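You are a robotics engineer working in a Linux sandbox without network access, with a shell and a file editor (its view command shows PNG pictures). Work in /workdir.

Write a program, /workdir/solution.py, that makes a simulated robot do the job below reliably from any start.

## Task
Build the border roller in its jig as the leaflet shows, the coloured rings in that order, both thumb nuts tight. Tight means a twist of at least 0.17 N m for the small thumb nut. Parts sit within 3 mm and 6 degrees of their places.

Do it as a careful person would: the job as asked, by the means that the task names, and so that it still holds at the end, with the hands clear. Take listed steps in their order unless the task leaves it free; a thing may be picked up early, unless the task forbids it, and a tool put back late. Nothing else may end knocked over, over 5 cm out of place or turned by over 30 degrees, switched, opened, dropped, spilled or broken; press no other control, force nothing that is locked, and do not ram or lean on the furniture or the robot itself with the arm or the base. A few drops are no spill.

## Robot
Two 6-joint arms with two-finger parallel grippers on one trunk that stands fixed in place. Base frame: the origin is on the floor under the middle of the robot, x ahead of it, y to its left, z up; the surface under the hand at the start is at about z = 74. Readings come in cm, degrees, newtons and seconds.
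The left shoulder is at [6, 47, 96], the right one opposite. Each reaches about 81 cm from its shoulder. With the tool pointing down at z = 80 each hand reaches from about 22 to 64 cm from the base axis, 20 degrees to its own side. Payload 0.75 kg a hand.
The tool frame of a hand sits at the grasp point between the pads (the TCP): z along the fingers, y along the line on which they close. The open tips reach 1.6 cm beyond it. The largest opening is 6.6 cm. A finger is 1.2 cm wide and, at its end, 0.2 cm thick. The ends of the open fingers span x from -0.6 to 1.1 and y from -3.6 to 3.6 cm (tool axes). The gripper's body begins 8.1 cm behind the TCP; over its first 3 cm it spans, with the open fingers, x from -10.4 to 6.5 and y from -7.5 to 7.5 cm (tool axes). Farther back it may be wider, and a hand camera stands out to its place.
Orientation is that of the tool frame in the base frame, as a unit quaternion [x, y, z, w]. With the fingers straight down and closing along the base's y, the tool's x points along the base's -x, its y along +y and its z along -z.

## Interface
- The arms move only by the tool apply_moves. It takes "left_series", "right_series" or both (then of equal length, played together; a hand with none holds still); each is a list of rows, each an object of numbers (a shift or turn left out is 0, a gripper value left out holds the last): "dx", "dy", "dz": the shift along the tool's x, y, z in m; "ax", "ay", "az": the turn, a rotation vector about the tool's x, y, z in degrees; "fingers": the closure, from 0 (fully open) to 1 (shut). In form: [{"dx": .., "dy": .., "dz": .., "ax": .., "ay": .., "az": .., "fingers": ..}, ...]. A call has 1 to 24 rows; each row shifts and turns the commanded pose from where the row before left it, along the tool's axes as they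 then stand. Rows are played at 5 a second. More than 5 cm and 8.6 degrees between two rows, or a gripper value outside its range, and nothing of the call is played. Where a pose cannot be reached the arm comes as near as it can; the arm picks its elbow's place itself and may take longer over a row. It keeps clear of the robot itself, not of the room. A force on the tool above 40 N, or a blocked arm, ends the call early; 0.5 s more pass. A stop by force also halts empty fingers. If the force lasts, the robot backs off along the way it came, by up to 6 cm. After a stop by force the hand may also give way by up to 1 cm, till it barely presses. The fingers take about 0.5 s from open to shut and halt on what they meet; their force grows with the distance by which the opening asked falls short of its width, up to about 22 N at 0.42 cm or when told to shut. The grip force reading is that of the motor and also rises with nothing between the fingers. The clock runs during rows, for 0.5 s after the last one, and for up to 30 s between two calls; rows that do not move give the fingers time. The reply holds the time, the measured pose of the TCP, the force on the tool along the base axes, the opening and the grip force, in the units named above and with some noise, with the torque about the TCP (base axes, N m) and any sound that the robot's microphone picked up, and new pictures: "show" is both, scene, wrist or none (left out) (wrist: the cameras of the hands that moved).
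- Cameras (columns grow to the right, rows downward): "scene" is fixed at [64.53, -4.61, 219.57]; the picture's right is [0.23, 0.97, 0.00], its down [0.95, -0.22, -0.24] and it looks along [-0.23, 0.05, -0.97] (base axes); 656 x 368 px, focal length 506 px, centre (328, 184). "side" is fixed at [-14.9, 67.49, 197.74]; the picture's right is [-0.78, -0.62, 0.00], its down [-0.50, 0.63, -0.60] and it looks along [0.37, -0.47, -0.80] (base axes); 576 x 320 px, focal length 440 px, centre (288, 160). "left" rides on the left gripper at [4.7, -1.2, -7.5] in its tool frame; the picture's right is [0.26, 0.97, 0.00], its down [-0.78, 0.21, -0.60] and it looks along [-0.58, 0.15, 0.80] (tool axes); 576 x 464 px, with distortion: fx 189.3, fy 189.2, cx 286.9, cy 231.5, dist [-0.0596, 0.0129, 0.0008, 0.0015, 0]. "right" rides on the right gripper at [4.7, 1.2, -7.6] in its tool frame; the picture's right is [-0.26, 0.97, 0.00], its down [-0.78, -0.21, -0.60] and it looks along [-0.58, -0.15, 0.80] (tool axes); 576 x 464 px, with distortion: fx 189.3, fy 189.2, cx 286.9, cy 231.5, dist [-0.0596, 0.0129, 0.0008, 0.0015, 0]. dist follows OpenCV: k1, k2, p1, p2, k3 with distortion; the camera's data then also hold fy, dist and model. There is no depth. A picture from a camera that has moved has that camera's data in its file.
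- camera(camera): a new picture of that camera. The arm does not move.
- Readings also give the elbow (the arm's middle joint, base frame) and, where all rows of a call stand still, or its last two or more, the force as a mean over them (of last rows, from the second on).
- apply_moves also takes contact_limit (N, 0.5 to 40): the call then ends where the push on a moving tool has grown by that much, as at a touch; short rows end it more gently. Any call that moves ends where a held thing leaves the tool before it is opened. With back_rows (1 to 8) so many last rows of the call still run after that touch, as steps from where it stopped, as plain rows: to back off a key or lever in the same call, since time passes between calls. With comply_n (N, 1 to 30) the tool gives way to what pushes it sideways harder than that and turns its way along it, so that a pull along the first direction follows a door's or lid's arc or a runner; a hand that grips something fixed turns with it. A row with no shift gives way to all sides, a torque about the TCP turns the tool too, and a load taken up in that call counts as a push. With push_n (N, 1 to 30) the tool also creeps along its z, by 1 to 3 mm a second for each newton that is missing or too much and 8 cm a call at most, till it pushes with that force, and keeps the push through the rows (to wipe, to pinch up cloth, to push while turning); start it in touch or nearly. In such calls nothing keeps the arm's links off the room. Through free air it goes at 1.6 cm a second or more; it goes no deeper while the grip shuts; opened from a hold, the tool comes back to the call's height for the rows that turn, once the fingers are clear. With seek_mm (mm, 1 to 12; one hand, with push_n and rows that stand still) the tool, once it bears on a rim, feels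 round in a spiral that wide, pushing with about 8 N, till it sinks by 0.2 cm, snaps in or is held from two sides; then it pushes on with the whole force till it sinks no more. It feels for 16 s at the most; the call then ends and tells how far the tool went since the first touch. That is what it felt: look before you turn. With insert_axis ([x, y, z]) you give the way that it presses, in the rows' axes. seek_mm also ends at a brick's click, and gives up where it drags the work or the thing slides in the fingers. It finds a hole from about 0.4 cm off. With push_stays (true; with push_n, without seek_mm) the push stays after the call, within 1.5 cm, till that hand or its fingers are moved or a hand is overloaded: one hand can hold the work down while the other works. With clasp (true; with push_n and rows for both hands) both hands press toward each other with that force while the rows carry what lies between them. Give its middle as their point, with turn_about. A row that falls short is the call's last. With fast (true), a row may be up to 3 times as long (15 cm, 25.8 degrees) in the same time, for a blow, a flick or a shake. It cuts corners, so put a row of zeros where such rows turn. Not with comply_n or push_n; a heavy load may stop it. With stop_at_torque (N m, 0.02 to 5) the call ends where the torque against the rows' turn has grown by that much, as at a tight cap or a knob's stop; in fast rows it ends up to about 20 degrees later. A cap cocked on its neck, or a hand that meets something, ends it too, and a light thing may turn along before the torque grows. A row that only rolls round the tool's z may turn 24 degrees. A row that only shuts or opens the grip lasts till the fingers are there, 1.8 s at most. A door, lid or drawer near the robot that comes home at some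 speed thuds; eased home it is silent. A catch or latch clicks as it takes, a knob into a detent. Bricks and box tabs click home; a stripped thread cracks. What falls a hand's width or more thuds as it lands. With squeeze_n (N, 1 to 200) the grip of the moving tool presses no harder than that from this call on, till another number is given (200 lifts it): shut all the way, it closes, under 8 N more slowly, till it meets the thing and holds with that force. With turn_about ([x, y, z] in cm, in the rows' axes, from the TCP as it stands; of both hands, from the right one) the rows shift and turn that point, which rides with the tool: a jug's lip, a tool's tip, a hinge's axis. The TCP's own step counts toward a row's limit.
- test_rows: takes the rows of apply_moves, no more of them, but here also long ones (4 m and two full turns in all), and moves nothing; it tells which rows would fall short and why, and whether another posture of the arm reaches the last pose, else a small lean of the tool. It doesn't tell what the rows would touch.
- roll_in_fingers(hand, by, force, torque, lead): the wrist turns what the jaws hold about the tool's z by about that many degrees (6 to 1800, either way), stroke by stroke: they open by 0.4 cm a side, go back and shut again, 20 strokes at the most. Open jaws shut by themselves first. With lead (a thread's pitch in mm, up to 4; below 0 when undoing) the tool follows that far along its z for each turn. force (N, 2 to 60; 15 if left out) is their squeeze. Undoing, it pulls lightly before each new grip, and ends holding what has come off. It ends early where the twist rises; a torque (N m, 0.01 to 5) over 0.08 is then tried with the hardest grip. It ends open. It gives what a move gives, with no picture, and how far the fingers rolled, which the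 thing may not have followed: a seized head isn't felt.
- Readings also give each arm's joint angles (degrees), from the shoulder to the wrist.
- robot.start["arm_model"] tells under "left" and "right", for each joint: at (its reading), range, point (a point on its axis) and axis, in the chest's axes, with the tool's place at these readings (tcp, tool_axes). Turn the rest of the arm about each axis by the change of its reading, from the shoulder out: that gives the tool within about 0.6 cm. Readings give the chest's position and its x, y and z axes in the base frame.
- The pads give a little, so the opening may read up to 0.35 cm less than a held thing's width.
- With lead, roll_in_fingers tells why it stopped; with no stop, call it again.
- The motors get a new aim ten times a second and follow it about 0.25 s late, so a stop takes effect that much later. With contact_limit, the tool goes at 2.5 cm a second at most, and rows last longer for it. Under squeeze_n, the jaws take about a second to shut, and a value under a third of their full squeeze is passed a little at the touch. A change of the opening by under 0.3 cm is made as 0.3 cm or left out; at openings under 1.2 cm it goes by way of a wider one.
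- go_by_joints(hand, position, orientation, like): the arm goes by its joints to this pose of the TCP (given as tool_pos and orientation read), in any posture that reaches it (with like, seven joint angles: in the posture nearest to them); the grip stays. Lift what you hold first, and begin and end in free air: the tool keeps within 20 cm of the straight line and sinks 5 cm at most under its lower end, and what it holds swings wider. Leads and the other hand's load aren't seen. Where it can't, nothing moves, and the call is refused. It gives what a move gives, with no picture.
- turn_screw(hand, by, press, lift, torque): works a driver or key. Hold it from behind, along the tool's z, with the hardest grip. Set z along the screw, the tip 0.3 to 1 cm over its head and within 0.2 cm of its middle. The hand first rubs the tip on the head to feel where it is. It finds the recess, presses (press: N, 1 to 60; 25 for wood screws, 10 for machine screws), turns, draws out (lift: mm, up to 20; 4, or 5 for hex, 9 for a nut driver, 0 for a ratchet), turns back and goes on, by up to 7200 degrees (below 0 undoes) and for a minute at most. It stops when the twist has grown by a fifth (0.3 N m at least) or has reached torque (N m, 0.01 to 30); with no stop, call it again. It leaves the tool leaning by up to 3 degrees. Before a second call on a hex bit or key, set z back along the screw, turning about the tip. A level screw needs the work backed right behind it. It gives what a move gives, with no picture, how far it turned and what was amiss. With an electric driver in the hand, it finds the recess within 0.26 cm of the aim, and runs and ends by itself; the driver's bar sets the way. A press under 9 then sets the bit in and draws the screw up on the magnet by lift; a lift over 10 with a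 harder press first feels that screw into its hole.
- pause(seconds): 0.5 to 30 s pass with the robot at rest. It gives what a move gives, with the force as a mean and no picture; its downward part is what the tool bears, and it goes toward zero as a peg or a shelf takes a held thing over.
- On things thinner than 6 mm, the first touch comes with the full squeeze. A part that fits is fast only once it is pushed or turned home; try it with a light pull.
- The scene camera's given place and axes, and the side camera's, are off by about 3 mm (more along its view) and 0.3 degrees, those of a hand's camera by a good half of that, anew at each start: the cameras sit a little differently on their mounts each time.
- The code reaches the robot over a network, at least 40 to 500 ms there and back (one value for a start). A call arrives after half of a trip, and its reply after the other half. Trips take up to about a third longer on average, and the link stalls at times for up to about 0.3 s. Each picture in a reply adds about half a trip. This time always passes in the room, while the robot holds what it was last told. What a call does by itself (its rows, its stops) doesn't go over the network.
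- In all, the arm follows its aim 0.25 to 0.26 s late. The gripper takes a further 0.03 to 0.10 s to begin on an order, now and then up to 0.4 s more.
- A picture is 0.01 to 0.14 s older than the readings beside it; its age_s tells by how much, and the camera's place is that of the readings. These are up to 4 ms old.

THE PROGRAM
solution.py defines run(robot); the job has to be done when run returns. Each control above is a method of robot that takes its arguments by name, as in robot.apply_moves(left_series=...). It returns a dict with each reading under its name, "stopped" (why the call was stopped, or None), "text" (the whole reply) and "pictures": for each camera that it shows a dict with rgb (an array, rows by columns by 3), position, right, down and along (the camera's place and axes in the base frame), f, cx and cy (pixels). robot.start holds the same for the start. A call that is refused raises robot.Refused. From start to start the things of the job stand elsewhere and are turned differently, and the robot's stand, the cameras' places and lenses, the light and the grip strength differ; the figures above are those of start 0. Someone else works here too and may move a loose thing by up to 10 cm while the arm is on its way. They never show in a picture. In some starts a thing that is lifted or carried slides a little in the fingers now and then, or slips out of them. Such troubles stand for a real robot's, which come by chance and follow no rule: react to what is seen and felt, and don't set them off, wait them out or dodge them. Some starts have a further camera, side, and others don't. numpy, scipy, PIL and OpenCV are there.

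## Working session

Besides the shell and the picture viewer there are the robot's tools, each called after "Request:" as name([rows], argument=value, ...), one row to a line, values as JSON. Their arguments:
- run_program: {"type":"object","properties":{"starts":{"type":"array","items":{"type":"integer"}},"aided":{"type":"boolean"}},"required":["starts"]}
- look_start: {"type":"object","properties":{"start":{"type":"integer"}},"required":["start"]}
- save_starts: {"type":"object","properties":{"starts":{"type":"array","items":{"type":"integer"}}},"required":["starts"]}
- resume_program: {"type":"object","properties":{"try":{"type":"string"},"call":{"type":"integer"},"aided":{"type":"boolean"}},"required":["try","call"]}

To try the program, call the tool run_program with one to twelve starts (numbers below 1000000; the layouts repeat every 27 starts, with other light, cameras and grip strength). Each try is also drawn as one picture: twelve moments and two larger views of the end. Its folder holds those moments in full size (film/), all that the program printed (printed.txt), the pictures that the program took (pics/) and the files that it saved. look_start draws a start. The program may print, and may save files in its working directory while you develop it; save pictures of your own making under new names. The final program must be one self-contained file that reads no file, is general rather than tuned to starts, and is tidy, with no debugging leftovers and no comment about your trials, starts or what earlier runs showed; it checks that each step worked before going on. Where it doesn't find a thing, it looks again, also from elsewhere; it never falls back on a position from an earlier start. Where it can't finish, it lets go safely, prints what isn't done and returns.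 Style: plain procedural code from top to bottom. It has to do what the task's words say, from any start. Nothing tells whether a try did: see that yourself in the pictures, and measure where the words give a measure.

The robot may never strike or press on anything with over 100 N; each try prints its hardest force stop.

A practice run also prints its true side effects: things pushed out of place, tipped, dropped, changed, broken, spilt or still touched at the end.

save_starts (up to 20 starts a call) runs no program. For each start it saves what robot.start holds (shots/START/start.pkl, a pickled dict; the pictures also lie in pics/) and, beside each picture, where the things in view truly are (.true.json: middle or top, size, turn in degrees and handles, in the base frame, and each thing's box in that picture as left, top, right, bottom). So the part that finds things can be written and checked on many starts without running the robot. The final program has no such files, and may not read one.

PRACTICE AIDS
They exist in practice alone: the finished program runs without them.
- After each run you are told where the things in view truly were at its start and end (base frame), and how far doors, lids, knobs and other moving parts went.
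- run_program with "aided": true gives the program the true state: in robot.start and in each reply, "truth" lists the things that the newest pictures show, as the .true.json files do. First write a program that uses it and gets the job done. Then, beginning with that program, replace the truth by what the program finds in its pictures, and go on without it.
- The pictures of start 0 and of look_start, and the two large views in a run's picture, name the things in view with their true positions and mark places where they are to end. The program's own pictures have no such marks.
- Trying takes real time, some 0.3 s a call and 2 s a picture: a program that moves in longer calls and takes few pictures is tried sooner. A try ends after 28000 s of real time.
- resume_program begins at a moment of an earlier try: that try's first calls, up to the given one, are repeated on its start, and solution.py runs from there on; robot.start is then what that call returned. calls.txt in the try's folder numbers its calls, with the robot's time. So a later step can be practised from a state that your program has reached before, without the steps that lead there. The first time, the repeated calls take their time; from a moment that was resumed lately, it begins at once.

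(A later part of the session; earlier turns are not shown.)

```bash
cd /workdir; cat src/f_survey.py src/g_work.py
```

```text
# ---------------------------------------------------------------- looking round

# Places over the board (x, y toward the hand's own side) from which a hand looks, with its heading and lean.
LOOKOUTS = [(-12, 30, -15, 0), (-1, 28, -40, 25), (-2, 21, -80, 10), (-13, 14, -10, 0), (-4, 10, -15, 25), (-9, 3, -65, 15), (0, 6, -50, 30)]
MORE_LOOKOUTS = [(-8, 34, 10, 10), (-14, 22, -45, 5), (-6, 16, -100, 15), (4, 34, -10, 20), (3, 18, -20, 30), (-18, 6, -30, 0)]


def park(hand):
    """Takes a hand to its own side, where it hides nothing and is not in the other's way."""
    T = pose(leaning(-15 * SIDE[hand], 10), (33, 52 * SIDE[hand], 101))
    if 'frame' in S:
        travel(hand, T)
    else:
        follow(hand, arc(hand, S[hand]['q'], joints_for(hand, T)))


def use(hand):
    """Sends the other hand out of the way before this one works."""
    other = 'left' if hand == 'right' else 'right'
    if abs(tool_pose(other)[1, 3]) < 45:
        park(other)


def scene_view():
    picture = S['robot'].camera(camera='scene')['pictures']['scene']
    return make_view(picture, camera_pose(picture))


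def lookout(hand, x, y, heading, lean):
    """A pose high over a place of the board, leaning as much more as the reach needs."""
    side = SIDE[hand]
    for more in range(0, 45, 5):
        T = S['board'] @ pose(leaning(heading * side, lean + more), (x, y * side, 21.5))
        q = joints_for(hand, T)
        if q is not None and q[2] > 40:
            return T
    return None


def look_round(hand, places):
    use(hand)
    poses = [lookout(hand, *place) for place in places]
    return [travel(hand, T, FULL_OPENING, show=True) for T in poses if T is not None]


def learn_arm(hand):
    """Pictures of the board from several postures, with the arm's errors fitted to the board's outline in them."""
    views = look_round(hand, LOOKOUTS)
    for _ in range(2):
        if calibrate(hand, views, [], (30, 20, 10, 5, 3))[1] > 0.7:
            return views
        views += look_round(hand, MORE_LOOKOUTS)
        S[hand]['errors'] = np.zeros(len(ERROR_SPREAD))
    raise Trouble('the %s hand does not make out the board' % hand)


def missing(kind):
    return sum(p['kind'] == kind for p in S['parts']) < KINDS[kind]['count']


def list_parts(views):
    """Adds the parts that are not known yet, the surest first, and tells whether all are known now."""
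    found = [(merit, kind, T) for kind in filter(missing, KINDS) for T, merit in find_parts(views, kind, bodies())]
    for merit, kind, T in sorted(found, key=lambda f: -f[0]):
        if merit > 0.22 and missing(kind) and all(np.linalg.norm(p['T'][:2, 3] - T[:2, 3]) > 2 for p in loose()):
            S['parts'].append({'kind': kind, 'T': T, 'state': 'loose'})
    return not any(map(missing, KINDS))


def search(place):
    """Looks round a place, and then over the whole table, till all parts are known again."""
    hand = 'left' if place[1] > S['board'][1, 3] + 2 else 'right'
    side, views = SIDE[hand], []
    x, y, _ = apply(inv(S['board']), place)
    for heading in azimuth(hand, place) + np.array([0, -50, 50]):
        views += look_round(hand, [(x - 10 * np.cos(np.radians(heading)), side * (y - 10 * np.sin(np.radians(heading))), side * heading, 0)])
        if views and list_parts(views):
            return
    for places in (LOOKOUTS, MORE_LOOKOUTS):
        for hand in sorted(SIDE, key=lambda h: -SIDE[h] * side):
            views += look_round(hand, places)
            if list_parts(views):
                return


def survey():
    """Finds the board, the errors of both arms and the parts."""
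    for hand in SIDE:
        take_aim(hand)
        park(hand)
    for _ in range(3):
        S['board'] = find_board(scene_view(), 74.0)
        if S['board'] is not None:
            break
    else:
        raise Trouble('the board is not to be seen')
    S.update(jig=S['board'], frame=S['board'] @ FRAME_IN_JIG @ pose(rot(EX, 1.4), 0.14 * EZ))
    views = {hand: learn_arm(hand) for hand in ('right', 'left')}
    if not list_parts(views['left'] + views['right']):
        S['missed'] = S['board'][:3, 3]
    for hand in ('right', 'left'):
        things = [(BOARD, S['board'], [1e-3] * 6), (JIG, S['board'], [1e-3] * 6), (FRAME, S['frame'], [0.1, 0.1, 0.1, 1, 1, 1])]
        things += [(KINDS[p['kind']]['shapes'], p['T'], [0.2, 0.2, 0.03, 0.2, 0.2, 3]) for p in S['parts']]
        poses = calibrate(hand, views[hand], things, (3, 2))[0]
        S['frame'] = poses[2]
        for part, T in zip(S['parts'], poses[3:]):
            part['T'] = T


# ---------------------------------------------------------------- measuring the work in the jig

ORDER = ['bush', 'core', 'black ring', 'red ring', 'yellow ring', 'green ring', 'yellow ring', 'red ring', 'black ring', 'end disc', 'bush',
         'side plate', 'nut', 'nut']
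PIVOT = pose(p=(0, -5.5, 1.0))
CORE_FOOT = BASE + KINDS['bush']['height']
CORE_TOP = CORE_FOOT + 8.5
NUT_TIGHT = SHOULDER + KINDS['side plate']['height']
NUT_LOOSE = NUT_TIGHT + 0.6


def keyed(kind):
    """Whether a part has the square hole that goes on the core."""
    return KINDS[kind]['period'] == 90 and kind != 'core'


def free_turn(kind):
    """The steps in which a part may be turned in its place; 0 where any turn will do."""
    return KINDS[kind]['period'] * (kind != 'core')


def next_seat(kind):
    """Where the next part belongs, in the frame's axes."""
    if kind == 'side plate':
        return pose(p=(0, STUD[1] / 2, SHOULDER))
    if kind == 'nut':
        return pose(p=(0, 0 if fitted('nut') else STUD[1], NUT_LOOSE))
    level = BASE + sum(KINDS[p['kind']]['height'] for p in fitted())
    return fitted('core')[0]['seat'] @ pose(p=(level - CORE_FOOT) * EZ) if keyed(kind) else pose(p=level * EZ)


def catch_levels(kind):
    """The heights in the frame of the edges that a part may catch on."""
    return [CORE_TOP] if keyed(kind) else [THREAD_TOP] + [SHOULDER] * (kind in ('bush', 'core'))


def over_seat(part):
    """Whether a part that is not fitted yet is on the axle or the stud that it goes on."""
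    return np.linalg.norm((inv(S['frame']) @ part['T'] - next_seat(part['kind']))[:2, 3]) < 1.2


def on_axle(kind):
    return [part for part in loose(kind) if over_seat(part)]


def move_frame(T):
    S['frame'] = squared(T)
    for part in fitted():
        part['T'] = S['frame'] @ part['seat']


def move_core(seat):
    """Puts the core, with the rings on it, at a pose in the frame."""
    change = seat @ inv(fitted('core')[0]['seat'])
    for part in fitted():
        if KINDS[part['kind']]['period'] == 90:
            part['seat'] = squared(change @ part['seat'])
    move_frame(S['frame'])


def move_board(T):
    """Puts the board, with the loose parts on it, at a new pose."""
    change = T @ inv(S['board'])
    for part in loose():
        if overhang(part['T'][:2, 3]) < 0:
            part['T'] = change @ part['T']
    S['board'] = T


def placed(parts):
    return [(KINDS[p['kind']]['shapes'], p['T']) for p in parts]


def fit_work(view, others):
    """Fits the jig, the frame in it and the core on the frame, each within its play, and tells how well they match."""
    cores = fitted('core')
    spread = np.array([0.4, 0.4, 0.1, 0.08, 0.08, 0.4] + [0.04, 0.08, 0.015, 0.15 if cores else 0.6, 0.15, 1.5]
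                      + [0.012, 0.012, 0.005, 0.1, 0.1, 20] * len(cores))
    for core in cores:
        starts = [core['T'] @ pose(rot(EZ, turn)) for turn in range(-15, 16, 3)]
        T = best_shift([view], KINDS['core']['shapes'], starts, shifts(0.2, 0.1), bodies() + others)
        move_core(inv(S['frame']) @ like_before(core['T'], T, 0))
    for reach in (6, 4, 3, 2, 2):
        stages = [([(JIG, S['jig'])], S['jig']), ([(FRAME, S['frame'])] + placed(fitted('side plate')), S['frame'] @ PIVOT)]
        stages += [(placed(p for p in fitted() if KINDS[p['kind']]['period'] == 90), core['T']) for core in cores]
        guesses = [S['board'], S['jig'] @ FRAME_IN_JIG @ PIVOT @ pose(rot(EX, 0.0 if cores else 1.2))]
        guesses += [like_before(S['frame'] @ pose(p=CORE_FOOT * EZ), core['T'], 0) for core in cores]
        rows = []
        for k, (things, _) in enumerate(stages):
            for shapes, T in things:
                J, offset, weight = edge_misfits(view, shapes, T, bodies() + others, reach)
                blocks = [np.c_[J[:, :3], J[:, 3:] + np.radians(np.cross((T - at)[:3, 3], J[:, :3]))] * (i <= k) for i, (_, at) in enumerate(stages)]
                rows.append((np.hstack(blocks), offset, weight, np.full(len(J), 0.3 if shapes[0]['half'][0] > 2.5 else 1.0)))
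        J, offset, weight, share = map(np.concatenate, zip(*rows))
        step = robust_step(J, offset, weight * share, np.concatenate([between(guess, at) for guess, (_, at) in zip(guesses, stages)]), spread, reach)
        moves = [nudged(at, s) @ inv(at) for (_, at), s in zip(stages, step.reshape(-1, 6))]
        for core in cores:
            move_core(inv(S['frame']) @ moves[2] @ core['T'])
        S['jig'] = moves[0] @ S['jig']
        move_frame(moves[0] @ moves[1] @ S['frame'])
    return (weight * share * np.exp(-0.5 * ((offset - J @ step) / 0.6) ** 2)).sum() / (share.sum() + 8)


def see_held(hand, view, others=()):
    """Measures how the part sits in the fingers, also after it has slid in them."""
    arm, tool = S[hand], tool_pose(hand, view['q'])
    shapes, before, spread = KINDS[arm['part']['kind']]['shapes'], tool @ arm['grip'], (0.15, 0.15, 0.15, 2, 2, 2)
    T, match = fit([view], shapes, before, spread, others)
    if match < 0.6:
        starts = [tool @ pose(rot(EY, tilt), 1.2 * EZ) @ pose(p=-1.2 * EZ) @ arm['grip'] for tilt in range(-30, 31, 5)]
        steps = shifts(1.0, 0.1)[:, :2] @ np.c_[tool[:3, [0, 2]].T, np.zeros((2, 3))]
        slid, better = fit([view], shapes, best_shift([view], shapes, starts, steps, others), spread, others)
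        T, match = (slid, better) if better > match + 0.1 else (T, match)
    change = between(arm['grip'], inv(tool) @ T)
    steady = np.linalg.norm(change[:3]) < 0.1 and np.linalg.norm(change[3:]) < 2
    arm['grip'] = nudged(arm['grip'], change * (0.4 if steady else 1.0))
    arm['part']['T'] = tool @ arm['grip']
    return match


def see_work(hand, view):
    """Measures the held part and the work in the jig in one picture, and searches wider where the work has moved."""
    arm = S[hand]
    if arm['part']:
        see_held(hand, view, bodies())
    held = placed([arm['part']] if arm['part'] else [])
    jig, frame, cores = S['jig'], S['frame'], [core['seat'] for core in fitted('core')]

    def fit_from(shift):
        S['jig'] = shifted(jig, shift)
        move_frame(shifted(frame, shift))
        for seat in cores:
            move_core(seat)
        return fit_work(view, held)
    steps = shifts(1.5, 0.1)
    scores = sum(shift_scores(view, shapes, T, steps, bodies() + held)[0] for shapes, T in [(JIG, jig), (FRAME, frame)] + placed(fitted()))
    starts = [np.zeros(3), steps[np.argmax(scores), :3]]
    matches = [fit_from(shift) for shift in starts[:1 + (np.linalg.norm(starts[1]) > 0.15)]]
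    if len(matches) > 1 and matches[1] < matches[0] + 0.02:
        fit_from(starts[0])
    if max(matches) < 0.25:
        S['astray'] = True
        raise Trouble('the frame is not where it was')
    slid = (S['jig'] - S['board'])[:3, 3] * [1, 1, 0]
    if np.linalg.norm(slid) > 0.5:
        move_board(shifted(S['board'], slid))
    return max(matches)


def fit_upright(view, part, starts, steps):
    """Pose and match of a part that stands near one of some poses on the frame."""
    shapes, others = KINDS[part['kind']]['shapes'], bodies(part)
    return fit([view], shapes, best_shift([view], shapes, starts, steps, others), (0.05, 0.05, 0.2, 0.5, 0.5, 3), others, (3, 2, 2))


def find_on_axle(part, view):
    """Pose and match of a part that is on its seat, stuck above it or caught on an edge."""
    kind = part['kind']
    seat = like_before(S['frame'] @ next_seat(kind), part['T'], free_turn(kind))
    room = catch_levels(kind)[-1] - next_seat(kind)[2, 3]
    upward = shifts(0, 1, np.arange(-0.3, 0.31, 0.05))
    T, match = fit_upright(view, part, [seat], upward)
    stuck = fit_upright(view, part, [seat @ pose(p=h * EZ) for h in np.arange(0.6, room + 0.3, 0.6)], upward)
    caught = fit_upright(view, part, [seat @ pose(rot(EZ, turn), room * EZ) for turn in range(-40, 41, 10)], shifts(0.4, 0.1))
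    higher = max(stuck, caught, key=lambda f: f[1])
    return higher if higher[1] > match + 0.1 else (T, match)


def find_board_again():
    """Finds the board, with all that stands on it, from the scene camera."""
    for hand in SIDE:
        park(hand)
    T = find_board(scene_view(), 74.0)
    if T is None:
        raise Trouble('the board is not to be seen')
    move_board(T)
    S.update(jig=T, astray=False)
    move_frame(T @ FRAME_IN_JIG)
```

```bash
cd /workdir; cat src/h_handle.py
```

```text
# ---------------------------------------------------------------- choosing how to take a part

TIP_HEIGHT = {'core': 4.0, 'nut': 0.45, 'green ring': 0.3, 'side plate': 0.1}
DRAG_DEPTH = 0.4


def grasp(kind, heading, lean):
    """The tool's pose in a part's axes, with the pads on its middle and the tips just above its foot."""
    R = leaning(heading, lean)
    pad = np.array([0.35 + 0.3 * min(lean / 25, 1), 0, 1.6])
    lowest = (R @ ([0.8, 0, 1.6] - pad))[2]
    return pose(R, (TIP_HEIGHT.get(kind, 0.15) - lowest) * EZ - R @ pad)


def wide(kind):
    return min(KINDS[kind]['width'] + (0.9 if kind == 'nut' else 1.4), FULL_OPENING)


def ease(hand, T):
    """From 1 for an easy posture down to 0 at a joint's limit, the full stretch, a straight wrist or the trunk."""
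    q = joints_for(hand, T)
    if q is None:
        return -1.0
    high = JOINT_HIGH - np.maximum(q, q + bending(hand, q, S[hand]['errors']))
    spare = (q[2] - 26) / 14, (q[4] - 10) / 14, (140 - abs(q[3])) / 70, (165 - abs(q[5])) / 40, high[1] / 5, high[2] / 12, high[4] / 12
    return min(*spare, trunk_room(hand, q) / 1.2, 1.0) - (abs(q[3]) + abs(q[5])) / 900


def rate(hand, T, rise, pieces, points):
    """How easy and how clear a pose and the way straight up from it are."""
    merit = ease(hand, T)
    if merit <= 0 or height_over_board(pieces, T) < 0:
        return -1.0
    merit = min(merit, ease(hand, shifted(T, rise * EZ)))
    return min([merit] + [clearance(pieces, shifted(T, h * EZ), points) / 0.7 for h in np.linspace(0, rise, 3) if merit > 0])


def grasps(hand, part, leans, points):
    """The grasps that a hand can use on a part, each with its merit."""
    kind, pieces = part['kind'], hand_pieces(wide(part['kind']))
    headings = {'core': [(90 * k + d, abs(d) / 50) for k in range(4) for d in (-18, -9, 0, 9, 18)],
                'side plate': [(90, 0), (270, 0)]}.get(kind, [(heading, 0) for heading in range(0, 360, 4 if kind == 'nut' else 6)])
    options = [(shifted(grasp(kind, heading, lean), higher * EZ), askew + higher / 2 + max(lean - 30, 0) / 100)
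               for lean in leans for heading, askew in headings for higher in ((0, 0.3) if kind == 'nut' else (0,))]
    sunk = resting(kind, part['T'][:2, 3], 0)[2, 3] - part['T'][2, 3]
    T = shifted(part['T'], np.clip(sunk, 0, 0.5) * (part['T'][2, 2] > 0.995) * EZ)
    rated = [(rate(hand, T @ G, 5, pieces, points) * (1 - flaw), G) for G, flaw in options]
    return [(merit, G) for merit, G in rated if merit > 0]


def release_level(kind, G):
    """How low in the frame a part is carried: to its seat, or till the hand's body nears the top of the axle."""
    return max(THREAD_TOP - G[2, 3] + 7.0 / G[2, 2], next_seat(kind)[2, 3] + 0.15)


def best_turn(hand, part, G):
    """Merit and pose of the best way in which a part, held by a grasp, can be let down to its seat."""
    kind, seat = part['kind'], next_seat(part['kind'])
    pieces, points = hand_pieces(KINDS[kind]['width'] + 0.8), obstacles(part)
    low = max(release_level(kind, G), seat[2, 3] + 0.5)
    turns = np.arange(0, 360, free_turn(kind)) if free_turn(kind) else np.arange(-90, 91, 10) - heading_of(G)
    options = [S['frame'] @ seat @ pose(rot(EZ, turn)) for turn in turns]
    return max(((rate(hand, shifted(T, (low - seat[2, 3]) * EZ) @ G, THREAD_TOP + 0.8 - low, pieces, points), T) for T in options), key=lambda o: o[0])


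def plan_fitting(parts):
    """The best part, hand and grasp to bring one of some like parts straight to its seat, with its merit."""
    best = (0.0, None, None, None)
    for part in parts:
        for hand in SIDE:
            options = grasps(hand, part, (30, 40, 50) if part['kind'] in ('side plate', 'nut') else (30, 38), obstacles(part))
            for merit, G in sorted(options, key=lambda o: -o[0]):
                if merit > best[0]:
                    merit = min(merit, best_turn(hand, part, G)[0] * (G[2, 2] / -0.87))
                    best = max(best, (merit, part, hand, G), key=lambda b: b[0])
    return best


def plan_moving(part, points):
    """The best hand and grasp just to pick a part up, with its merit."""
    leans = range(10, 61, 5) if part['kind'] == 'nut' else range(10, 51, 10)
    options = [(merit, hand, G) for hand in SIDE for merit, G in grasps(hand, part, leans, points)]
    return max(options, key=lambda o: o[0], default=(0.0, None, None))


def handiness(hand, kind, T, points):
    """How well a hand can take a part that lies at a pose, when it comes about straight from its shoulder."""
    pieces, facing = hand_pieces(wide(kind)), azimuth(hand, T[:3, 3])
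    if kind == 'side plate':
        return max(rate(hand, T @ grasp(kind, heading, 40), 5, pieces, points) for heading in (90, 270))
    return np.median([rate(hand, shifted(grasp(kind, facing + d, 30), T[:3, 3]), 5, pieces, points) for d in (-30, 0, 30)])


def free_spot(hand, part, G):
    """A pose on the board, clear of all else, where this hand can put a part and the one nearest to its seat take it."""
    kind, points = part['kind'], np.r_[obstacles(part), roller_points()]
    taker = min(SIDE, key=lambda h: np.linalg.norm((S['frame'] @ next_seat(kind))[:3, 3] - shoulder(h)))
    pieces, best = hand_pieces(wide(kind)), (-1.0, None)
    for spot in lattice(S['board'], BOARD_HALF - 4, 2.0).reshape(-1, 3):
        gap = np.linalg.norm(points[:, :2] - spot[:2], axis=1).min() - max(KINDS[kind]['radius'], 3.8 * (kind == 'side plate'))
        bound = min(gap / 2.5, 1.0) - np.linalg.norm(spot - S['frame'][:3, 3]) / 100
        for d in (0, -20, 20, -40, 40, -60, 60):
            T = pose(rot(EZ, azimuth(hand, spot) + d - heading_of(G)), spot)
            merit = min(bound, rate(hand, T @ G, 5, pieces, points)) if bound > max(best[0], 0) else -1
            if merit > max(best[0], 0):
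                best = max(best, (min(merit, max(handiness(taker, kind, T, points), merit / 10)), T), key=lambda b: b[0])
    if best[1] is None:
        raise Trouble('no free spot for the ' + kind)
    return best[1]


def roller_points():
    """Points on the roller as it will stand when it is built."""
    return apply(S['frame'], np.concatenate([outline([cylinder(2.65, (z, z + 1))], np.zeros(3), 0.6)[0] for z in range(2, 10, 2)]))


def plan_drag(part):
    """Hand, tool pose and shift by which the shut fingertips, set in a part's hole, draw it to where it can be taken."""
    kind, points, pieces = part['kind'], obstacles(part), hand_pieces(0)
    info, place = KINDS[kind], part['T'][:3, 3]
    low, built = points[points[:, 2] < place[2] + info['height'] + 0.3, :2], np.r_[points, roller_points()]
    ways = []
    for way in (length * rot(EZ, turn) @ EX for turn in range(0, 360, 15) for length in (2, 4, 6.5, 9, 12)):
        path = place[:2] + np.linspace(0.2, 1, 8)[:, None] * way[:2]
        free = np.linalg.norm(low - path[:, None], axis=2).min() > info['radius'] + 0.3
        if free and all((overhang(xy) < -0.5) == (overhang(place[:2]) < 0) for xy in path):
            poses = [(hand, shifted(grasp(kind, azimuth(hand, place + way) + d, lean), place + way))
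                     for hand in SIDE for d in range(-45, 46, 15) for lean in (30, 45)]
            ways.append((max(rate(hand, T, 5, hand_pieces(wide(kind)), built) for hand, T in poses) - np.linalg.norm(way) / 40, way))
    starts, tips = [], corners((-0.1, 0.7), (0,), (1.6,))
    for hand in SIDE:
        for R in (leaning(azimuth(hand, place) + d, lean) @ rot(EZ, roll)
                  for d in range(-40, 41, 5) for lean in range(24, 57, 4) for roll in range(-120, 121, 10)):
            T = pose(R, place + (info['height'] - DRAG_DEPTH) * EZ - min(tips @ R.T, key=lambda tip: tip[2]))
            starts.append((rate(hand, T, 4, pieces, points) * (0.5 - 0.6 * R[2, 2]), hand, T))
    best = (0.0, None, None, None)
    for merit, hand, T in sorted(starts, key=lambda s: -s[0])[:30]:
        for gain, way in sorted(ways, key=lambda w: -w[0]):
            if min(merit, gain) > best[0]:
                along = [rate(hand, shifted(T, share * way), 3, pieces, points) for share in (0.25, 0.5, 0.75, 1)]
                best = max(best, (min(merit, gain, *along), hand, T, way), key=lambda b: b[0])
    return best


# ---------------------------------------------------------------- taking and putting down

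def lose(part):
    """Strikes a part off the list, so that it is searched for from where it was last."""
    S.update(parts=[p for p in S['parts'] if p is not part], missed=part['T'][:3, 3])


def see_again(part, view):
    """Measures a loose part anew where it was last seen."""
    kind, before, others = part['kind'], part['T'], bodies(part)
    T, match = find_on_axle(part, view) if over_seat(part) else fit_loose([view], kind, before[:2, 3], others, 0.8)
    if match < 0.55 and not over_seat(part):
        spots = [xy for xy, _ in colour_spots([view], kind) if 0.5 < np.linalg.norm(xy - before[:2, 3]) < 4]
        T, match = max([(T, match)] + [fit_loose([view], kind, xy, others, 0.8) for xy in spots], key=lambda f: f[1])
    if match < 0.26:
        lose(part)
        raise Trouble('the %s is not where it was' % kind)
    part['T'] = like_before(T, before, KINDS[kind]['period'])
    change = between(before, part['T'])
    if np.linalg.norm(change[:2]) > 1.2 or abs(change[5]) > 15:
        raise Trouble('the %s has moved' % kind)
    return match


def let_go(hand):
    """Opens the fingers a little; the part that they held counts as loose where it is."""
    arm = S[hand]
    part, arm['part'] = arm['part'], None
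    if part:
        part.update(state='loose', T=tool_pose(hand) @ arm['grip'])
    set_fingers(hand, min(max(arm['width'], 2.0) + 1.1, FULL_OPENING))
    arm['touching'] = False


def take(hand, part, G):
    """Grips a part and lifts it a little."""
    kind, arm = part['kind'], S[hand]
    use(hand)
    see_again(part, travel(hand, shifted(part['T'] @ G, (5.5 if kind == 'core' else 4.5) * EZ), wide(kind), show=True))
    take_aim(hand)
    hover = KINDS[kind]['height'] + 0.9
    see_again(part, glide(hand, shifted(part['T'] @ G, hover * EZ), show=True))
    goal = part['T'] @ G
    settle(hand, shifted(goal, hover * EZ), 0.25, 2)
    glide(hand, shifted(goal, 0.25 * EZ), 0.5)
    settle(hand, goal, 0.1)
    grip = inv(tool_pose(hand)) @ part['T']
    if np.linalg.norm((tool_pose(hand) - goal)[:3, 3]) < 0.35:
        set_fingers(hand, 0)
    if not holds(hand, kind):
        let_go(hand)
        lift(hand, 4)
        raise Trouble('the fingers missed the ' + kind)
    grip[1, 3] = 0
    if kind in ('core', 'side plate'):
        grip = grip @ pose(rot(EZ, wrap(heading_of(inv(grip)), 90)))
    arm.update(part=part, grip=grip)
    part['state'] = 'held'
    see_held(hand, lift(hand, 3, show=True))


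def put_down(hand, T):
    """Sets the held part down on the board, lets go and looks where it lies."""
    arm = S[hand]
    part = arm['part']
    see_held(hand, travel(hand, shifted(T, 2.5 * EZ) @ inv(arm['grip']), show=True))
    goal = T @ inv(arm['grip'])
    glide(hand, shifted(goal, 0.3 * EZ), 0.6)
    arm['touching'] = True
    settle(hand, goal, 0.12, 2)
    let_go(hand)
    see_again(part, lift(hand, 5, show=True))


def drag(part, hand, T, way):
    """Draws a part along the board with the shut fingertips in its hole."""
    arm, reach = S[hand], shifted(T, -part['T'][:3, 3])

    def over(height):
        return shifted(reach, part['T'][:3, 3] + height * EZ)
    use(hand)
    see_again(part, travel(hand, over(3.5), 0, show=True))
    take_aim(hand)
    see_again(part, glide(hand, over(1.5), show=True))
    settle(hand, over(DRAG_DEPTH + 0.35), 0.1)
    start, deeper, arm['touching'] = over(0), 0.1, True
    part['T'] = shifted(part['T'], way)
    for share in np.r_[0, 0, np.linspace(0, 1, int(np.linalg.norm(way)) + 1)[1:] ** 1.5]:
        glide(hand, shifted(start, share * way - deeper * EZ), 0.5)
        deeper = np.clip(deeper + 0.7 * (tool_pose(hand) - start)[2, 3], -0.1, 0.45)
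    view = lift(hand, 3.5, show=True)
    arm['touching'] = False
    see_again(part, view)


def relocate(part):
    """Takes a part to a free spot or, where no hand can grip it, draws it out of its corner."""
    kind = part['kind']
    merit, hand, G = plan_moving(part, obstacles(part))
    if merit < 0.3 and kind not in ('core', 'side plate', 'nut') and not over_seat(part):
        better, *how = plan_drag(part)
        if better > merit:
            drag(part, *how)
            return
    if hand is None:
        lose(part)
        raise Trouble('the %s is out of reach' % kind)
    spot = free_spot(hand, part, G)
    take(hand, part, G)
    put_down(hand, spot)
    part['relaid'] = True


def hemmed_in():
    """The loose parts that lie so close behind the jig that no hand could take them once the roller stands."""
    near = [p for p in loose() if np.linalg.norm((p['T'] - S['frame'])[:2, 3]) < 20 and not over_seat(p)]
    return [p for p in near if plan_moving(p, np.r_[obstacles(p), roller_points()])[0] < 0.45]


def fetch(kind):
    """Gets a part of a kind into a hand that can bring it to its seat, by way of a free spot if need be."""
    for _ in range(3):
        parts = on_axle(kind) or loose(kind)
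        merit, part, hand, G = plan_fitting(parts)
        if part and (merit > 0.55 or part.pop('relaid', False) or over_seat(part)):
            take(hand, part, G)
            return hand
        relocate(max(parts, key=lambda p: plan_moving(p, obstacles(p))[0]))
    raise Trouble('no hand can bring the %s to its place' % kind)
```

```bash
cd /workdir; cat src/i_stack.py src/j_nuts.py src/k_main.py; cat src/z_dev.py src/x_run.py
```

```text
# ---------------------------------------------------------------- putting parts on the axle

def held_pose(hand):
    return tool_pose(hand) @ S[hand]['grip']


def level_of(hand):
    """The height of the held part's foot in the jig."""
    return apply(inv(S['jig']), held_pose(hand)[:3, 3])[2]


def target(hand, level):
    """The pose of the held part when it is right over its seat at a height in the frame."""
    kind = S[hand]['part']['kind']
    seat = next_seat(kind)
    seat[2, 3] = level
    return like_before(S['frame'] @ seat, S[hand]['chosen'], free_turn(kind))


def steer(hand, poses, pace, show=False):
    """Takes the held part through some poses in one call."""
    tools = [tool_pose(hand)] + [T @ inv(S[hand]['grip']) for T in poses]
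    return follow(hand, [q for A, B in zip(tools, tools[1:]) for q in line(hand, A, B, pace)], show=show)


def align(hand, T, within, degrees, tries):
    """Brings the held part to a pose by the readings."""
    for _ in range(tries):
        miss = between(held_pose(hand), T)
        if abs(miss[5]) > degrees or np.linalg.norm(miss[3:5]) > 1.2 or np.linalg.norm(miss[:3]) > 0.6:
            steer(hand, [T], 0.7)
        elif np.linalg.norm(miss[:2]) > within or abs(miss[2]) > 0.1:
            follow(hand, [trim(hand, miss[:3], 0.8)])
        else:
            break


def dip(hand, depth):
    """Lowers the tool by the shoulder joint alone, which keeps it closest to a straight way."""
    q = S[hand]['q']
    turn = np.degrees(depth / levers(hand, q)[2]) * np.eye(6)[1]
    follow(hand, [q + turn * share for share in (0.35, 0.7, 1.0)])


def peck(hand, edge, aside):
    """Lowers the held part lightly on the edge that it has to pass."""
    easy = edge > catch_levels(S[hand]['part']['kind'])[-1]
    align(hand, nudged(target(hand, edge + 0.25), aside), 0.08 if easy else 0.04, 1.0, 6)
    S[hand]['touching'] = True
    dip(hand, level_of(hand) - edge + 0.45)
    if 0.1 < edge - level_of(hand) < 0.5:
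        dip(hand, 0.35)


def tipped(T, low, degrees, along, height):
    """A pose tipped down toward a level direction, and shifted along it and upward."""
    return nudged(T, np.r_[along * low + height * EZ, degrees * np.cross(EZ, low)])


def low_corner(hand, goal, tilt):
    """The direction of the corner that the hand can tip the held ring toward, if any; away from the frame's post is best."""
    arm = S[hand]
    pieces, points = hand_pieces(arm['width']), obstacles(arm['part'])
    ways = sorted((goal[:3, :3] @ rot(EZ, turn) @ EX for turn in range(45, 360, 90)), key=lambda way: -way @ S['frame'][:3, 1])
    merit, low = max(((min(rate(hand, tipped(goal, way, tilt, 0, 0.2) @ inv(arm['grip']), 1, pieces, points), 0.2), way) for way in ways),
                     key=lambda o: o[0])
    return low if merit > 0 else None


def hook(hand, edge, aside, tilt):
    """Tips the held ring, dips its low corner past the core's, draws the two corners together and rights it."""
    goal, gap, over, hover = nudged(target(hand, edge), aside), 0.04 + 0.011 * tilt, 0.03 + 0.007 * tilt, 0.018 * tilt - 0.1
    low = low_corner(hand, goal, tilt)
    if low is None:
        peck(hand, edge, aside)
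        return
    align(hand, tipped(goal, low, tilt, gap, hover + 0.45), 0.08, 1.5, 4)
    S[hand]['touching'] = True
    for stage in ([(tilt, gap, hover)], [(tilt, -over, hover)], [(7, -over, -0.1)], [(0, -over / 2, -0.4), (0, 0, -0.65)]):
        steer(hand, [tipped(goal, low, *step) for step in stage], 0.2)
    if 0.1 < edge - level_of(hand) < 0.5:
        take_aim(hand)
        dip(hand, 0.5)


def seek(hand, edge, aside):
    """Lets the robot feel round on the edge that the held part has to pass."""
    arm = S[hand]
    align(hand, nudged(target(hand, edge + 0.4), aside), 0.08, 1.0, 4)
    below = joints_for(hand, shifted(tool_pose(hand), -2 * EZ))
    arm['touching'] = True
    send(hand, [arm['aim']] * 3, push_n=2, seek_mm=3, insert_axis=unit((inv(fk(hand, arm['q'])) @ fk(hand, below))[:3, 3]).tolist())


def is_past(hand, edge):
    """Whether the held part is past an edge and upright, first by the readings and then by a picture."""
    if edge - level_of(hand) < 0.42:
        return False
    see_held(hand, look(hand), bodies())
    return edge - level_of(hand) > 0.25 and held_pose(hand)[2, 2] > np.cos(np.radians(8))


def pass_edge(hand, edge):
    """Tries in turn, measuring anew each time, till the held part has passed an edge."""
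    arm = S[hand]
    kind = arm['part']['kind']
    for attempt in range(12):
        ahead, left = S['chance'].normal(size=2) * min(attempt / 4, 1) * [0.06, 0.04]
        aside = np.r_[rot(EZ, heading_of(tool_pose(hand))) @ [ahead + 0.05 * (not keyed(kind)), left, 0], 0, 0, 0]
        if attempt in ((7, 11) if keyed(kind) else (3, 7, 11)):
            seek(hand, edge, aside)
        elif keyed(kind):
            hook(hand, edge, aside, 22 if attempt % 2 else 10)
        else:
            peck(hand, edge, aside)
        if is_past(hand, edge):
            return
        lift(hand, edge + 0.4 - level_of(hand), 0.3)
        arm['touching'] = False
        see_work(hand, steer(hand, [target(hand, edge + 0.5 if edge == SHOULDER else THREAD_TOP + 0.8)], 0.7, show=True))
    raise Trouble('the %s does not go on' % kind)


def seat_views(kind):
    """Pictures of the next seat from several sides, taken one by one as they are asked for."""
    seat = S['frame'] @ pose(p=[*next_seat(kind)[:2, 3], THREAD_TOP + 1.5])
    for hand in sorted(SIDE, key=lambda h: np.linalg.norm(seat[:3, 3] - shoulder(h))):
        for turn in (-25, 25):
            T = shifted(grasp('bush', azimuth(hand, seat[:3, 3]) + turn, 35), seat[:3, 3])
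            if ease(hand, T) > 0.1:
                use(hand)
                yield travel(hand, T, FULL_OPENING, show=True)


def check_seat(part, first_views=()):
    """Looks whether a part has got down to its seat, from further sides if in doubt; if not, it stays a loose part."""
    kind, seat = part['kind'], next_seat(part['kind'])
    part['T'] = like_before(S['frame'] @ seat, part['T'], free_turn(kind))
    found = []
    for view in chain(first_views, seat_views(kind)):
        see_work(view['hand'], view)
        T, match = find_on_axle(part, view)
        at, colour = inv(S['frame']) @ T, colour_match(view, kind, T, bodies(part)) * (kind != 'bush')
        found.append((max(0.7 * match, np.sqrt(match * colour)) * (at[2, 3] > seat[2, 3] - 0.5), at))
        if found[-1][0] > 0.38 and at[2, 3] < seat[2, 3] + 0.35:
            break
    surety, at = max(found, key=lambda f: f[0], default=(0.0, seat))
    part['T'] = S['frame'] @ at
    if surety < 0.33:
        lose(part)
        raise Trouble('the %s is not on the frame' % kind)
    if at[2, 3] > seat[2, 3] + 0.35:
        part['stuck'] = True
        raise Trouble('the %s is not down on its seat' % kind)
    part.update(state='fitted', seat=seat if keyed(kind) else like_before(seat, at, free_turn(kind)))
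    move_frame(S['frame'])


def put_on(hand):
    """Threads the held part on, lets it down as far as the hand can follow and lets go."""
    arm = S[hand]
    part = arm['part']
    kind = part['kind']
    merit, arm['chosen'] = best_turn(hand, part, inv(arm['grip']))
    if merit <= 0:
        raise Trouble('the %s sits badly in the fingers' % kind)
    see_work(hand, travel(hand, target(hand, THREAD_TOP + 1.0) @ inv(arm['grip']), show=True))
    for edge in catch_levels(kind):
        pass_edge(hand, edge)
    depth = level_of(hand) - release_level(kind, inv(arm['grip']))
    if depth > 0.1:
        glide(hand, shifted(tool_pose(hand), -depth * S['frame'][:3, 2]), 0.5)
    rise = THREAD_TOP + 1.2 - level_of(hand)
    let_go(hand)
    check_seat(part, [lift(hand, max(rise, 1.0), show=True)])


# ---------------------------------------------------------------- tightening the nuts

NUT_LEAN = 38
TIGHT_TWIST = 0.2


def nut_grasp(nut, heading, above=0.0):
    """The tool's pose round a nut at a heading, some way above where it grips."""
    x, y, z = nut['seat'][:3, 3]
    return shifted(grasp('nut', heading, NUT_LEAN), apply(S['frame'], [x, y, max(z, NUT_TIGHT) - 0.05 + above]))


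def stroke_ends(hand, nut):
    """The headings between which a hand can swing round a nut, clockwise from the first to the second."""
    pieces, points, middle, ends = hand_pieces(wide('nut')), obstacles(nut), azimuth(hand, nut['T'][:3, 3]), []
    for way in (1, -1):
        turn = 0
        while turn < 60 and rate(hand, nut_grasp(nut, middle + way * (turn + 5)), 2.5, pieces, points) > 0.2:
            turn += 5
        ends.append(middle + way * turn)
    return ends


def swing(hand, nut, start, end, show=False):
    """Swings the tool round a nut; it sinks a little as it goes clockwise."""
    shares = eased(int(abs(end - start) / 6) + 1)
    poses = [nut_grasp(nut, start + share * (end - start), -0.08 * (share if end < start else 1 - share)) for share in shares]
    return follow(hand, [joints_for(hand, T) for T in poses], show=show)


def feel_twists(hand, nut, first, last):
    """Makes a stroke that ends in small steps, and gives the twist on the tool after each of them."""
    stops, twists = [first, *np.linspace(last + 25, last, 6)], []
    for start, end in zip(stops, stops[1:]):
        swing(hand, nut, start, end)
        twists.append(S[hand]['twist'])
    return np.array(twists)


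def see_nut(nut, view):
    """Measures the work, and how far a nut is still above the side plate."""
    see_work(view['hand'], view)
    start = S['frame'] @ pose(p=[*nut['seat'][:2, 3], (NUT_TIGHT + NUT_LOOSE) / 2])
    T, match = fit_upright(view, nut, [start], shifts(0, 1, np.arange(-0.5, 0.51, 0.04)))
    if match < 0.25:
        raise Trouble('a nut is not to be seen on its thread')
    nut['seat'][2, 3] = apply(inv(S['frame']), T[:3, 3])[2]
    return nut['seat'][2, 3] - NUT_TIGHT


def tighten(nut):
    """Turns a nut down stroke by stroke, till it is seen on the plate and has twice taken the twist that makes it tight."""
    hand = max(SIDE, key=lambda h: np.subtract(*stroke_ends(h, nut)))
    arm, (first, last) = S[hand], stroke_ends(hand, nut)
    if first - last < 35:
        raise Trouble('no hand can turn a nut')
    use(hand)
    gap = see_nut(nut, travel(hand, nut_grasp(nut, first, 3.0), wide('nut'), show=True))
    take_aim(hand)
    glide(hand, nut_grasp(nut, first), 0.6)
    idle = feel_twists(hand, nut, first, last).mean()
    turned, twists = 0, []
    for stroke in range(int(3600 / (first - last))):
        view = swing(hand, nut, last, first, show=stroke % 3 == 0 or gap < 0.15)
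        gap = see_nut(nut, view) if view else gap
        if gap < 0.15 and sum(twist > TIGHT_TWIST for twist in twists) > 1:
            nut['tight'] = True
            lift(hand, 3.5)
            return
        if turned > 1100:
            break
        settle(hand, nut_grasp(nut, first), 0.18, 2)
        arm['touching'] = True
        set_fingers(hand, 0)
        if not holds(hand, 'nut'):
            raise Trouble('the fingers missed a nut')
        if gap < 0.15:
            twists.append(feel_twists(hand, nut, first, last).max() - idle)
            turned += first - last
        else:
            swing(hand, nut, first, last)
        let_go(hand)
    raise Trouble('a nut does not get tight')


# ---------------------------------------------------------------- the job

def free_hands():
    """Empties the hands after a setback: what they hold is set down, and what has slipped out is looked for."""
    for hand in SIDE:
        arm = S[hand]
        part, arm['touching'] = arm['part'], False
        if part and holds(hand, part['kind']):
            put_down(hand, free_spot(hand, part, inv(arm['grip'])))
        elif part or arm['shut']:
            let_go(hand)
            if part and not over_seat(part):
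                lose(part)


def still_to_do():
    nuts = sum(nut.get('tight', False) for nut in fitted('nut'))
    return ['fit the ' + kind for kind in ORDER[len(fitted()):]] + ['tighten a nut'] * (2 - nuts)


def fit_next(kind):
    """Fits a part of a kind; one that is found nowhere on the table is looked for on the axle."""
    if missing(kind):
        S['parts'].append({'kind': kind, 'T': S['frame'] @ next_seat(kind), 'state': 'loose'})
    unchecked = [part for part in on_axle(kind) if not part.pop('stuck', False)]
    if unchecked:
        check_seat(unchecked[0])
    else:
        put_on(fetch(kind))


def next_step(setbacks):
    """Puts right what a setback has left, and then clears the ground behind the jig, tightens a nut or fits the next part."""
    free_hands()
    if S['astray']:
        find_board_again()
    if S['missed'] is not None or any(map(missing, ORDER[len(fitted()):][:1])):
        place, S['missed'] = S['missed'], None
        search(S['board'][:3, 3] if place is None else place)
    awkward = hemmed_in() if len(fitted()) == 2 and setbacks < 6 else []
    slack = [nut for nut in fitted('nut') if not nut.get('tight')]
    if awkward:
        relocate(awkward[0])
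    elif slack:
        tighten(slack[0])
    else:
        fit_next(ORDER[len(fitted())])


def clear_hands():
    """Lets go of everything and takes both hands away from the work."""
    for step in [free_hands] + [lambda h=hand: (let_go(h), lift(h, 3), park(h)) for hand in SIDE if abs(tool_pose(hand)[1, 3]) < 45]:
        try:
            step()
        except Trouble as trouble:
            print('While clearing the hands:', trouble)


def run(robot):
    S.clear()
    S.update(robot=robot, parts=[], missed=None, astray=False, chance=np.random.default_rng(0))
    for hand in SIDE:
        S[hand] = {'errors': np.zeros(len(ERROR_SPREAD)), 'learnt': np.zeros((2, 6)), 'part': None, 'touching': False, 'shut': False}
    note(robot.start)
    try:
        survey()
    except Trouble as trouble:
        print('Not done, because %s: %s.' % (trouble, ', '.join(still_to_do())))
        return
    work()


def work():
    setbacks = 0
    for _ in range(80):
        if not still_to_do() or setbacks > 9:
            break
        try:
            next_step(setbacks)
            setbacks = 0
        except Trouble as trouble:
            print('Setback:', trouble)
            setbacks += 1
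    clear_hands()
    print('Not done: %s.' % ', '.join(still_to_do()) if still_to_do() else 'The roller is built and both nuts are tight.')


# ---- dev
import pickle, time
DEV = {'n': 0, 'log': [], 'truth': None, 'views': [], 'quiet': False, 't0': time.time()}
np.set_printoptions(linewidth=200, suppress=True, precision=2, legacy='1.25')
_out = []
def say(*a):
    _out.append('%4d %4.0f ' % (DEV['n'], DEV.get('last', {}).get('clock', 0)) + ' '.join('%.2f' % x if isinstance(x, float) else str(x) for x in a))
    with open('dev.txt', 'a') as f: f.write(_out[-1] + '\n')
_print = print
def print(*a): say(*a); _print(DEV['n'], *a)
class Enough(Exception): pass
def enough(): raise Enough
class Spy:
    def __init__(self, robot): self.r = robot; self.start = robot.start; self.Refused = robot.Refused
    def __getattr__(self, name):
        f = getattr(self.r, name)
        def call(**kw):
            r = f(**kw); DEV['n'] += 1; DEV['last'] = r
            if r.get('truth'): DEV['truth'] = r['truth']
            DEV['log'].append((DEV['n'], name, kw, {k: v for k, v in r.items() if k != 'pictures'}))
            extra = [l for l in r['text'].split('\n') if l and not l.startswith(('left_', 'right_', 'chest', 'left j', 'right j', 'clock', 'truth', 'the left tool went', 'the right tool went'))]
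            if extra and name != 'camera': say('   TEXT', str(extra)[:200])
            return r
        return call
def slim(v): return {k: x for k, x in v.items() if k != 'img'}
def state(): return pickle.loads(pickle.dumps({k: v for k, v in S.items() if k != 'robot'}))
def wrap_fn(name, after, before=None):
    f = globals()[name]
    def g(*a, **k):
        if before: before(*a, **k)
        r = f(*a, **k); after(r, *a, **k); return r
    globals()[name] = g
def checkpoint(tag):
    pickle.dump(state(), open('cp_%d.pkl' % DEV['n'], 'wb')); say('CP', tag, 'real %.0f' % (time.time() - DEV['t0']))
def restore(robot, folder, n):
    S.clear(); S.update(pickle.load(open('/workdir/runs/%s/cp_%d.pkl' % (folder, n), 'rb'))); S['robot'] = Spy(robot); DEV['n'] = n
def dump():
    for v in DEV['views']: v['rgb'] = cv2.imencode('.jpg', v['rgb'], [cv2.IMWRITE_JPEG_QUALITY, 98, cv2.IMWRITE_JPEG_SAMPLING_FACTOR, cv2.IMWRITE_JPEG_SAMPLING_FACTOR_444])[1]
    pickle.dump((state(), DEV['views'], DEV['log']), open('log.pkl', 'wb'))
def rel(hand, goal):
    m = between(goal, held_pose(hand)); h = rot(EZ, -heading_of(tool_pose(hand)))
    return 'f%.2f l%.2f z%.2f t%.1f,%.1f y%.1f' % (*(h @ m[:3]), *(h @ m[3:]))
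def _view(v, hand, reply): v['n'] = DEV['n']; DEV['views'].append(dict(slim(v), S=state()))
wrap_fn('hand_view', _view)
for _m in ('peck', 'hook', 'seek'):
    wrap_fn(_m, lambda r, hand, edge, aside, *a, m=_m: say('  ', m, edge, 'OK' if edge - level_of(hand) > 0.42 else 'no', rel(hand, target(hand, edge)), 'hd %.0f' % (heading_of(tool_pose(hand)) - azimuth(hand, tool_pose(hand)[:3, 3]))))
wrap_fn('see_held', lambda r, hand, *a: say('     held', r, between(DEV['g'], S[hand]['grip'])), lambda hand, *a: DEV.update(g=S[hand]['grip']))
wrap_fn('see_work', lambda r, hand, v: say('     work', r, 'moved', between(DEV['f'], S['frame'])[[0, 1, 2, 5]], 'jig', S['jig'][:3, 3]), lambda *a: DEV.update(f=S['frame']))
wrap_fn('see_again', lambda r, part, v: say('     again', r, between(DEV['p'], part['T'])), lambda part, v: DEV.update(p=part['T']))
wrap_fn('find_on_axle', lambda r, part, v: say('     axle', r[1], (inv(S['frame']) @ r[0] - next_seat(part['kind']))[:3, 3]))
wrap_fn('colour_match', lambda r, *a: say('     colour', r))
wrap_fn('low_corner', lambda r, hand, *a: say('     low', hand, r))
wrap_fn('is_past', lambda r, hand, edge: DEV['p0'] and say('     past', r, edge - level_of(hand), 'tilt', np.degrees(np.arccos(min(held_pose(hand)[2, 2], 1)))), lambda hand, edge: DEV.update(p0=edge - level_of(hand) > 0.42))
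wrap_fn('see_nut', lambda r, *a: say('     nut', r))
wrap_fn('swing', lambda r, hand, nut, a, b, **k: a - b > 40 and say('   stroke', hand, a - b, 'twist', float(S[hand]['twist']), 'w', float(S[hand]['width']), between(nut_grasp(nut, b), tool_pose(hand))[:3]))
wrap_fn('feel_twists', lambda r, *a: say('   felt', r))
wrap_fn('plan_drag', lambda r, part: say(' drag', part['kind'], r[0], r[1], part['T'][:3, 3], r[3], r[1] and 'lean %.0f roll %.0f' % (np.degrees(np.arccos(-r[2][2, 2])), np.degrees(np.arctan2(r[2][2, 1], -r[2][2, 0])))))
wrap_fn('put_down', lambda r, hand, T: say(' put down', hand, T[:3, 3]))
wrap_fn('plan_fitting', lambda r, parts: say(' plan', parts[0]['kind'], r[0], r[2], r[1] and r[1]['T'][:3, 3]))
wrap_fn('plan_moving', lambda r, part, points: r[0] < 0.6 and say(' move', part['kind'], r[0], r[1], part['T'][:3, 3]))
wrap_fn('take', lambda r, hand, part, G: say(' took', S[hand]['width'], DEV['last'].get(hand + '_gripper_force'), between(inv(G), S[hand]['grip'])))
wrap_fn('list_parts', lambda r, views: say(' list', len(views), r, len(S['parts'])))
wrap_fn('next_step', lambda r, n: None, lambda n: (checkpoint(still_to_do()[0]), DEV.get('stop', lambda: 0)()))
_run = run
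def run(robot):
    try: dev_run(robot)
    except Enough: pass
    finally: dump(); _print('real %.0f s' % (time.time() - DEV['t0']))
def dev_run(robot):
    _run(Spy(robot))
```

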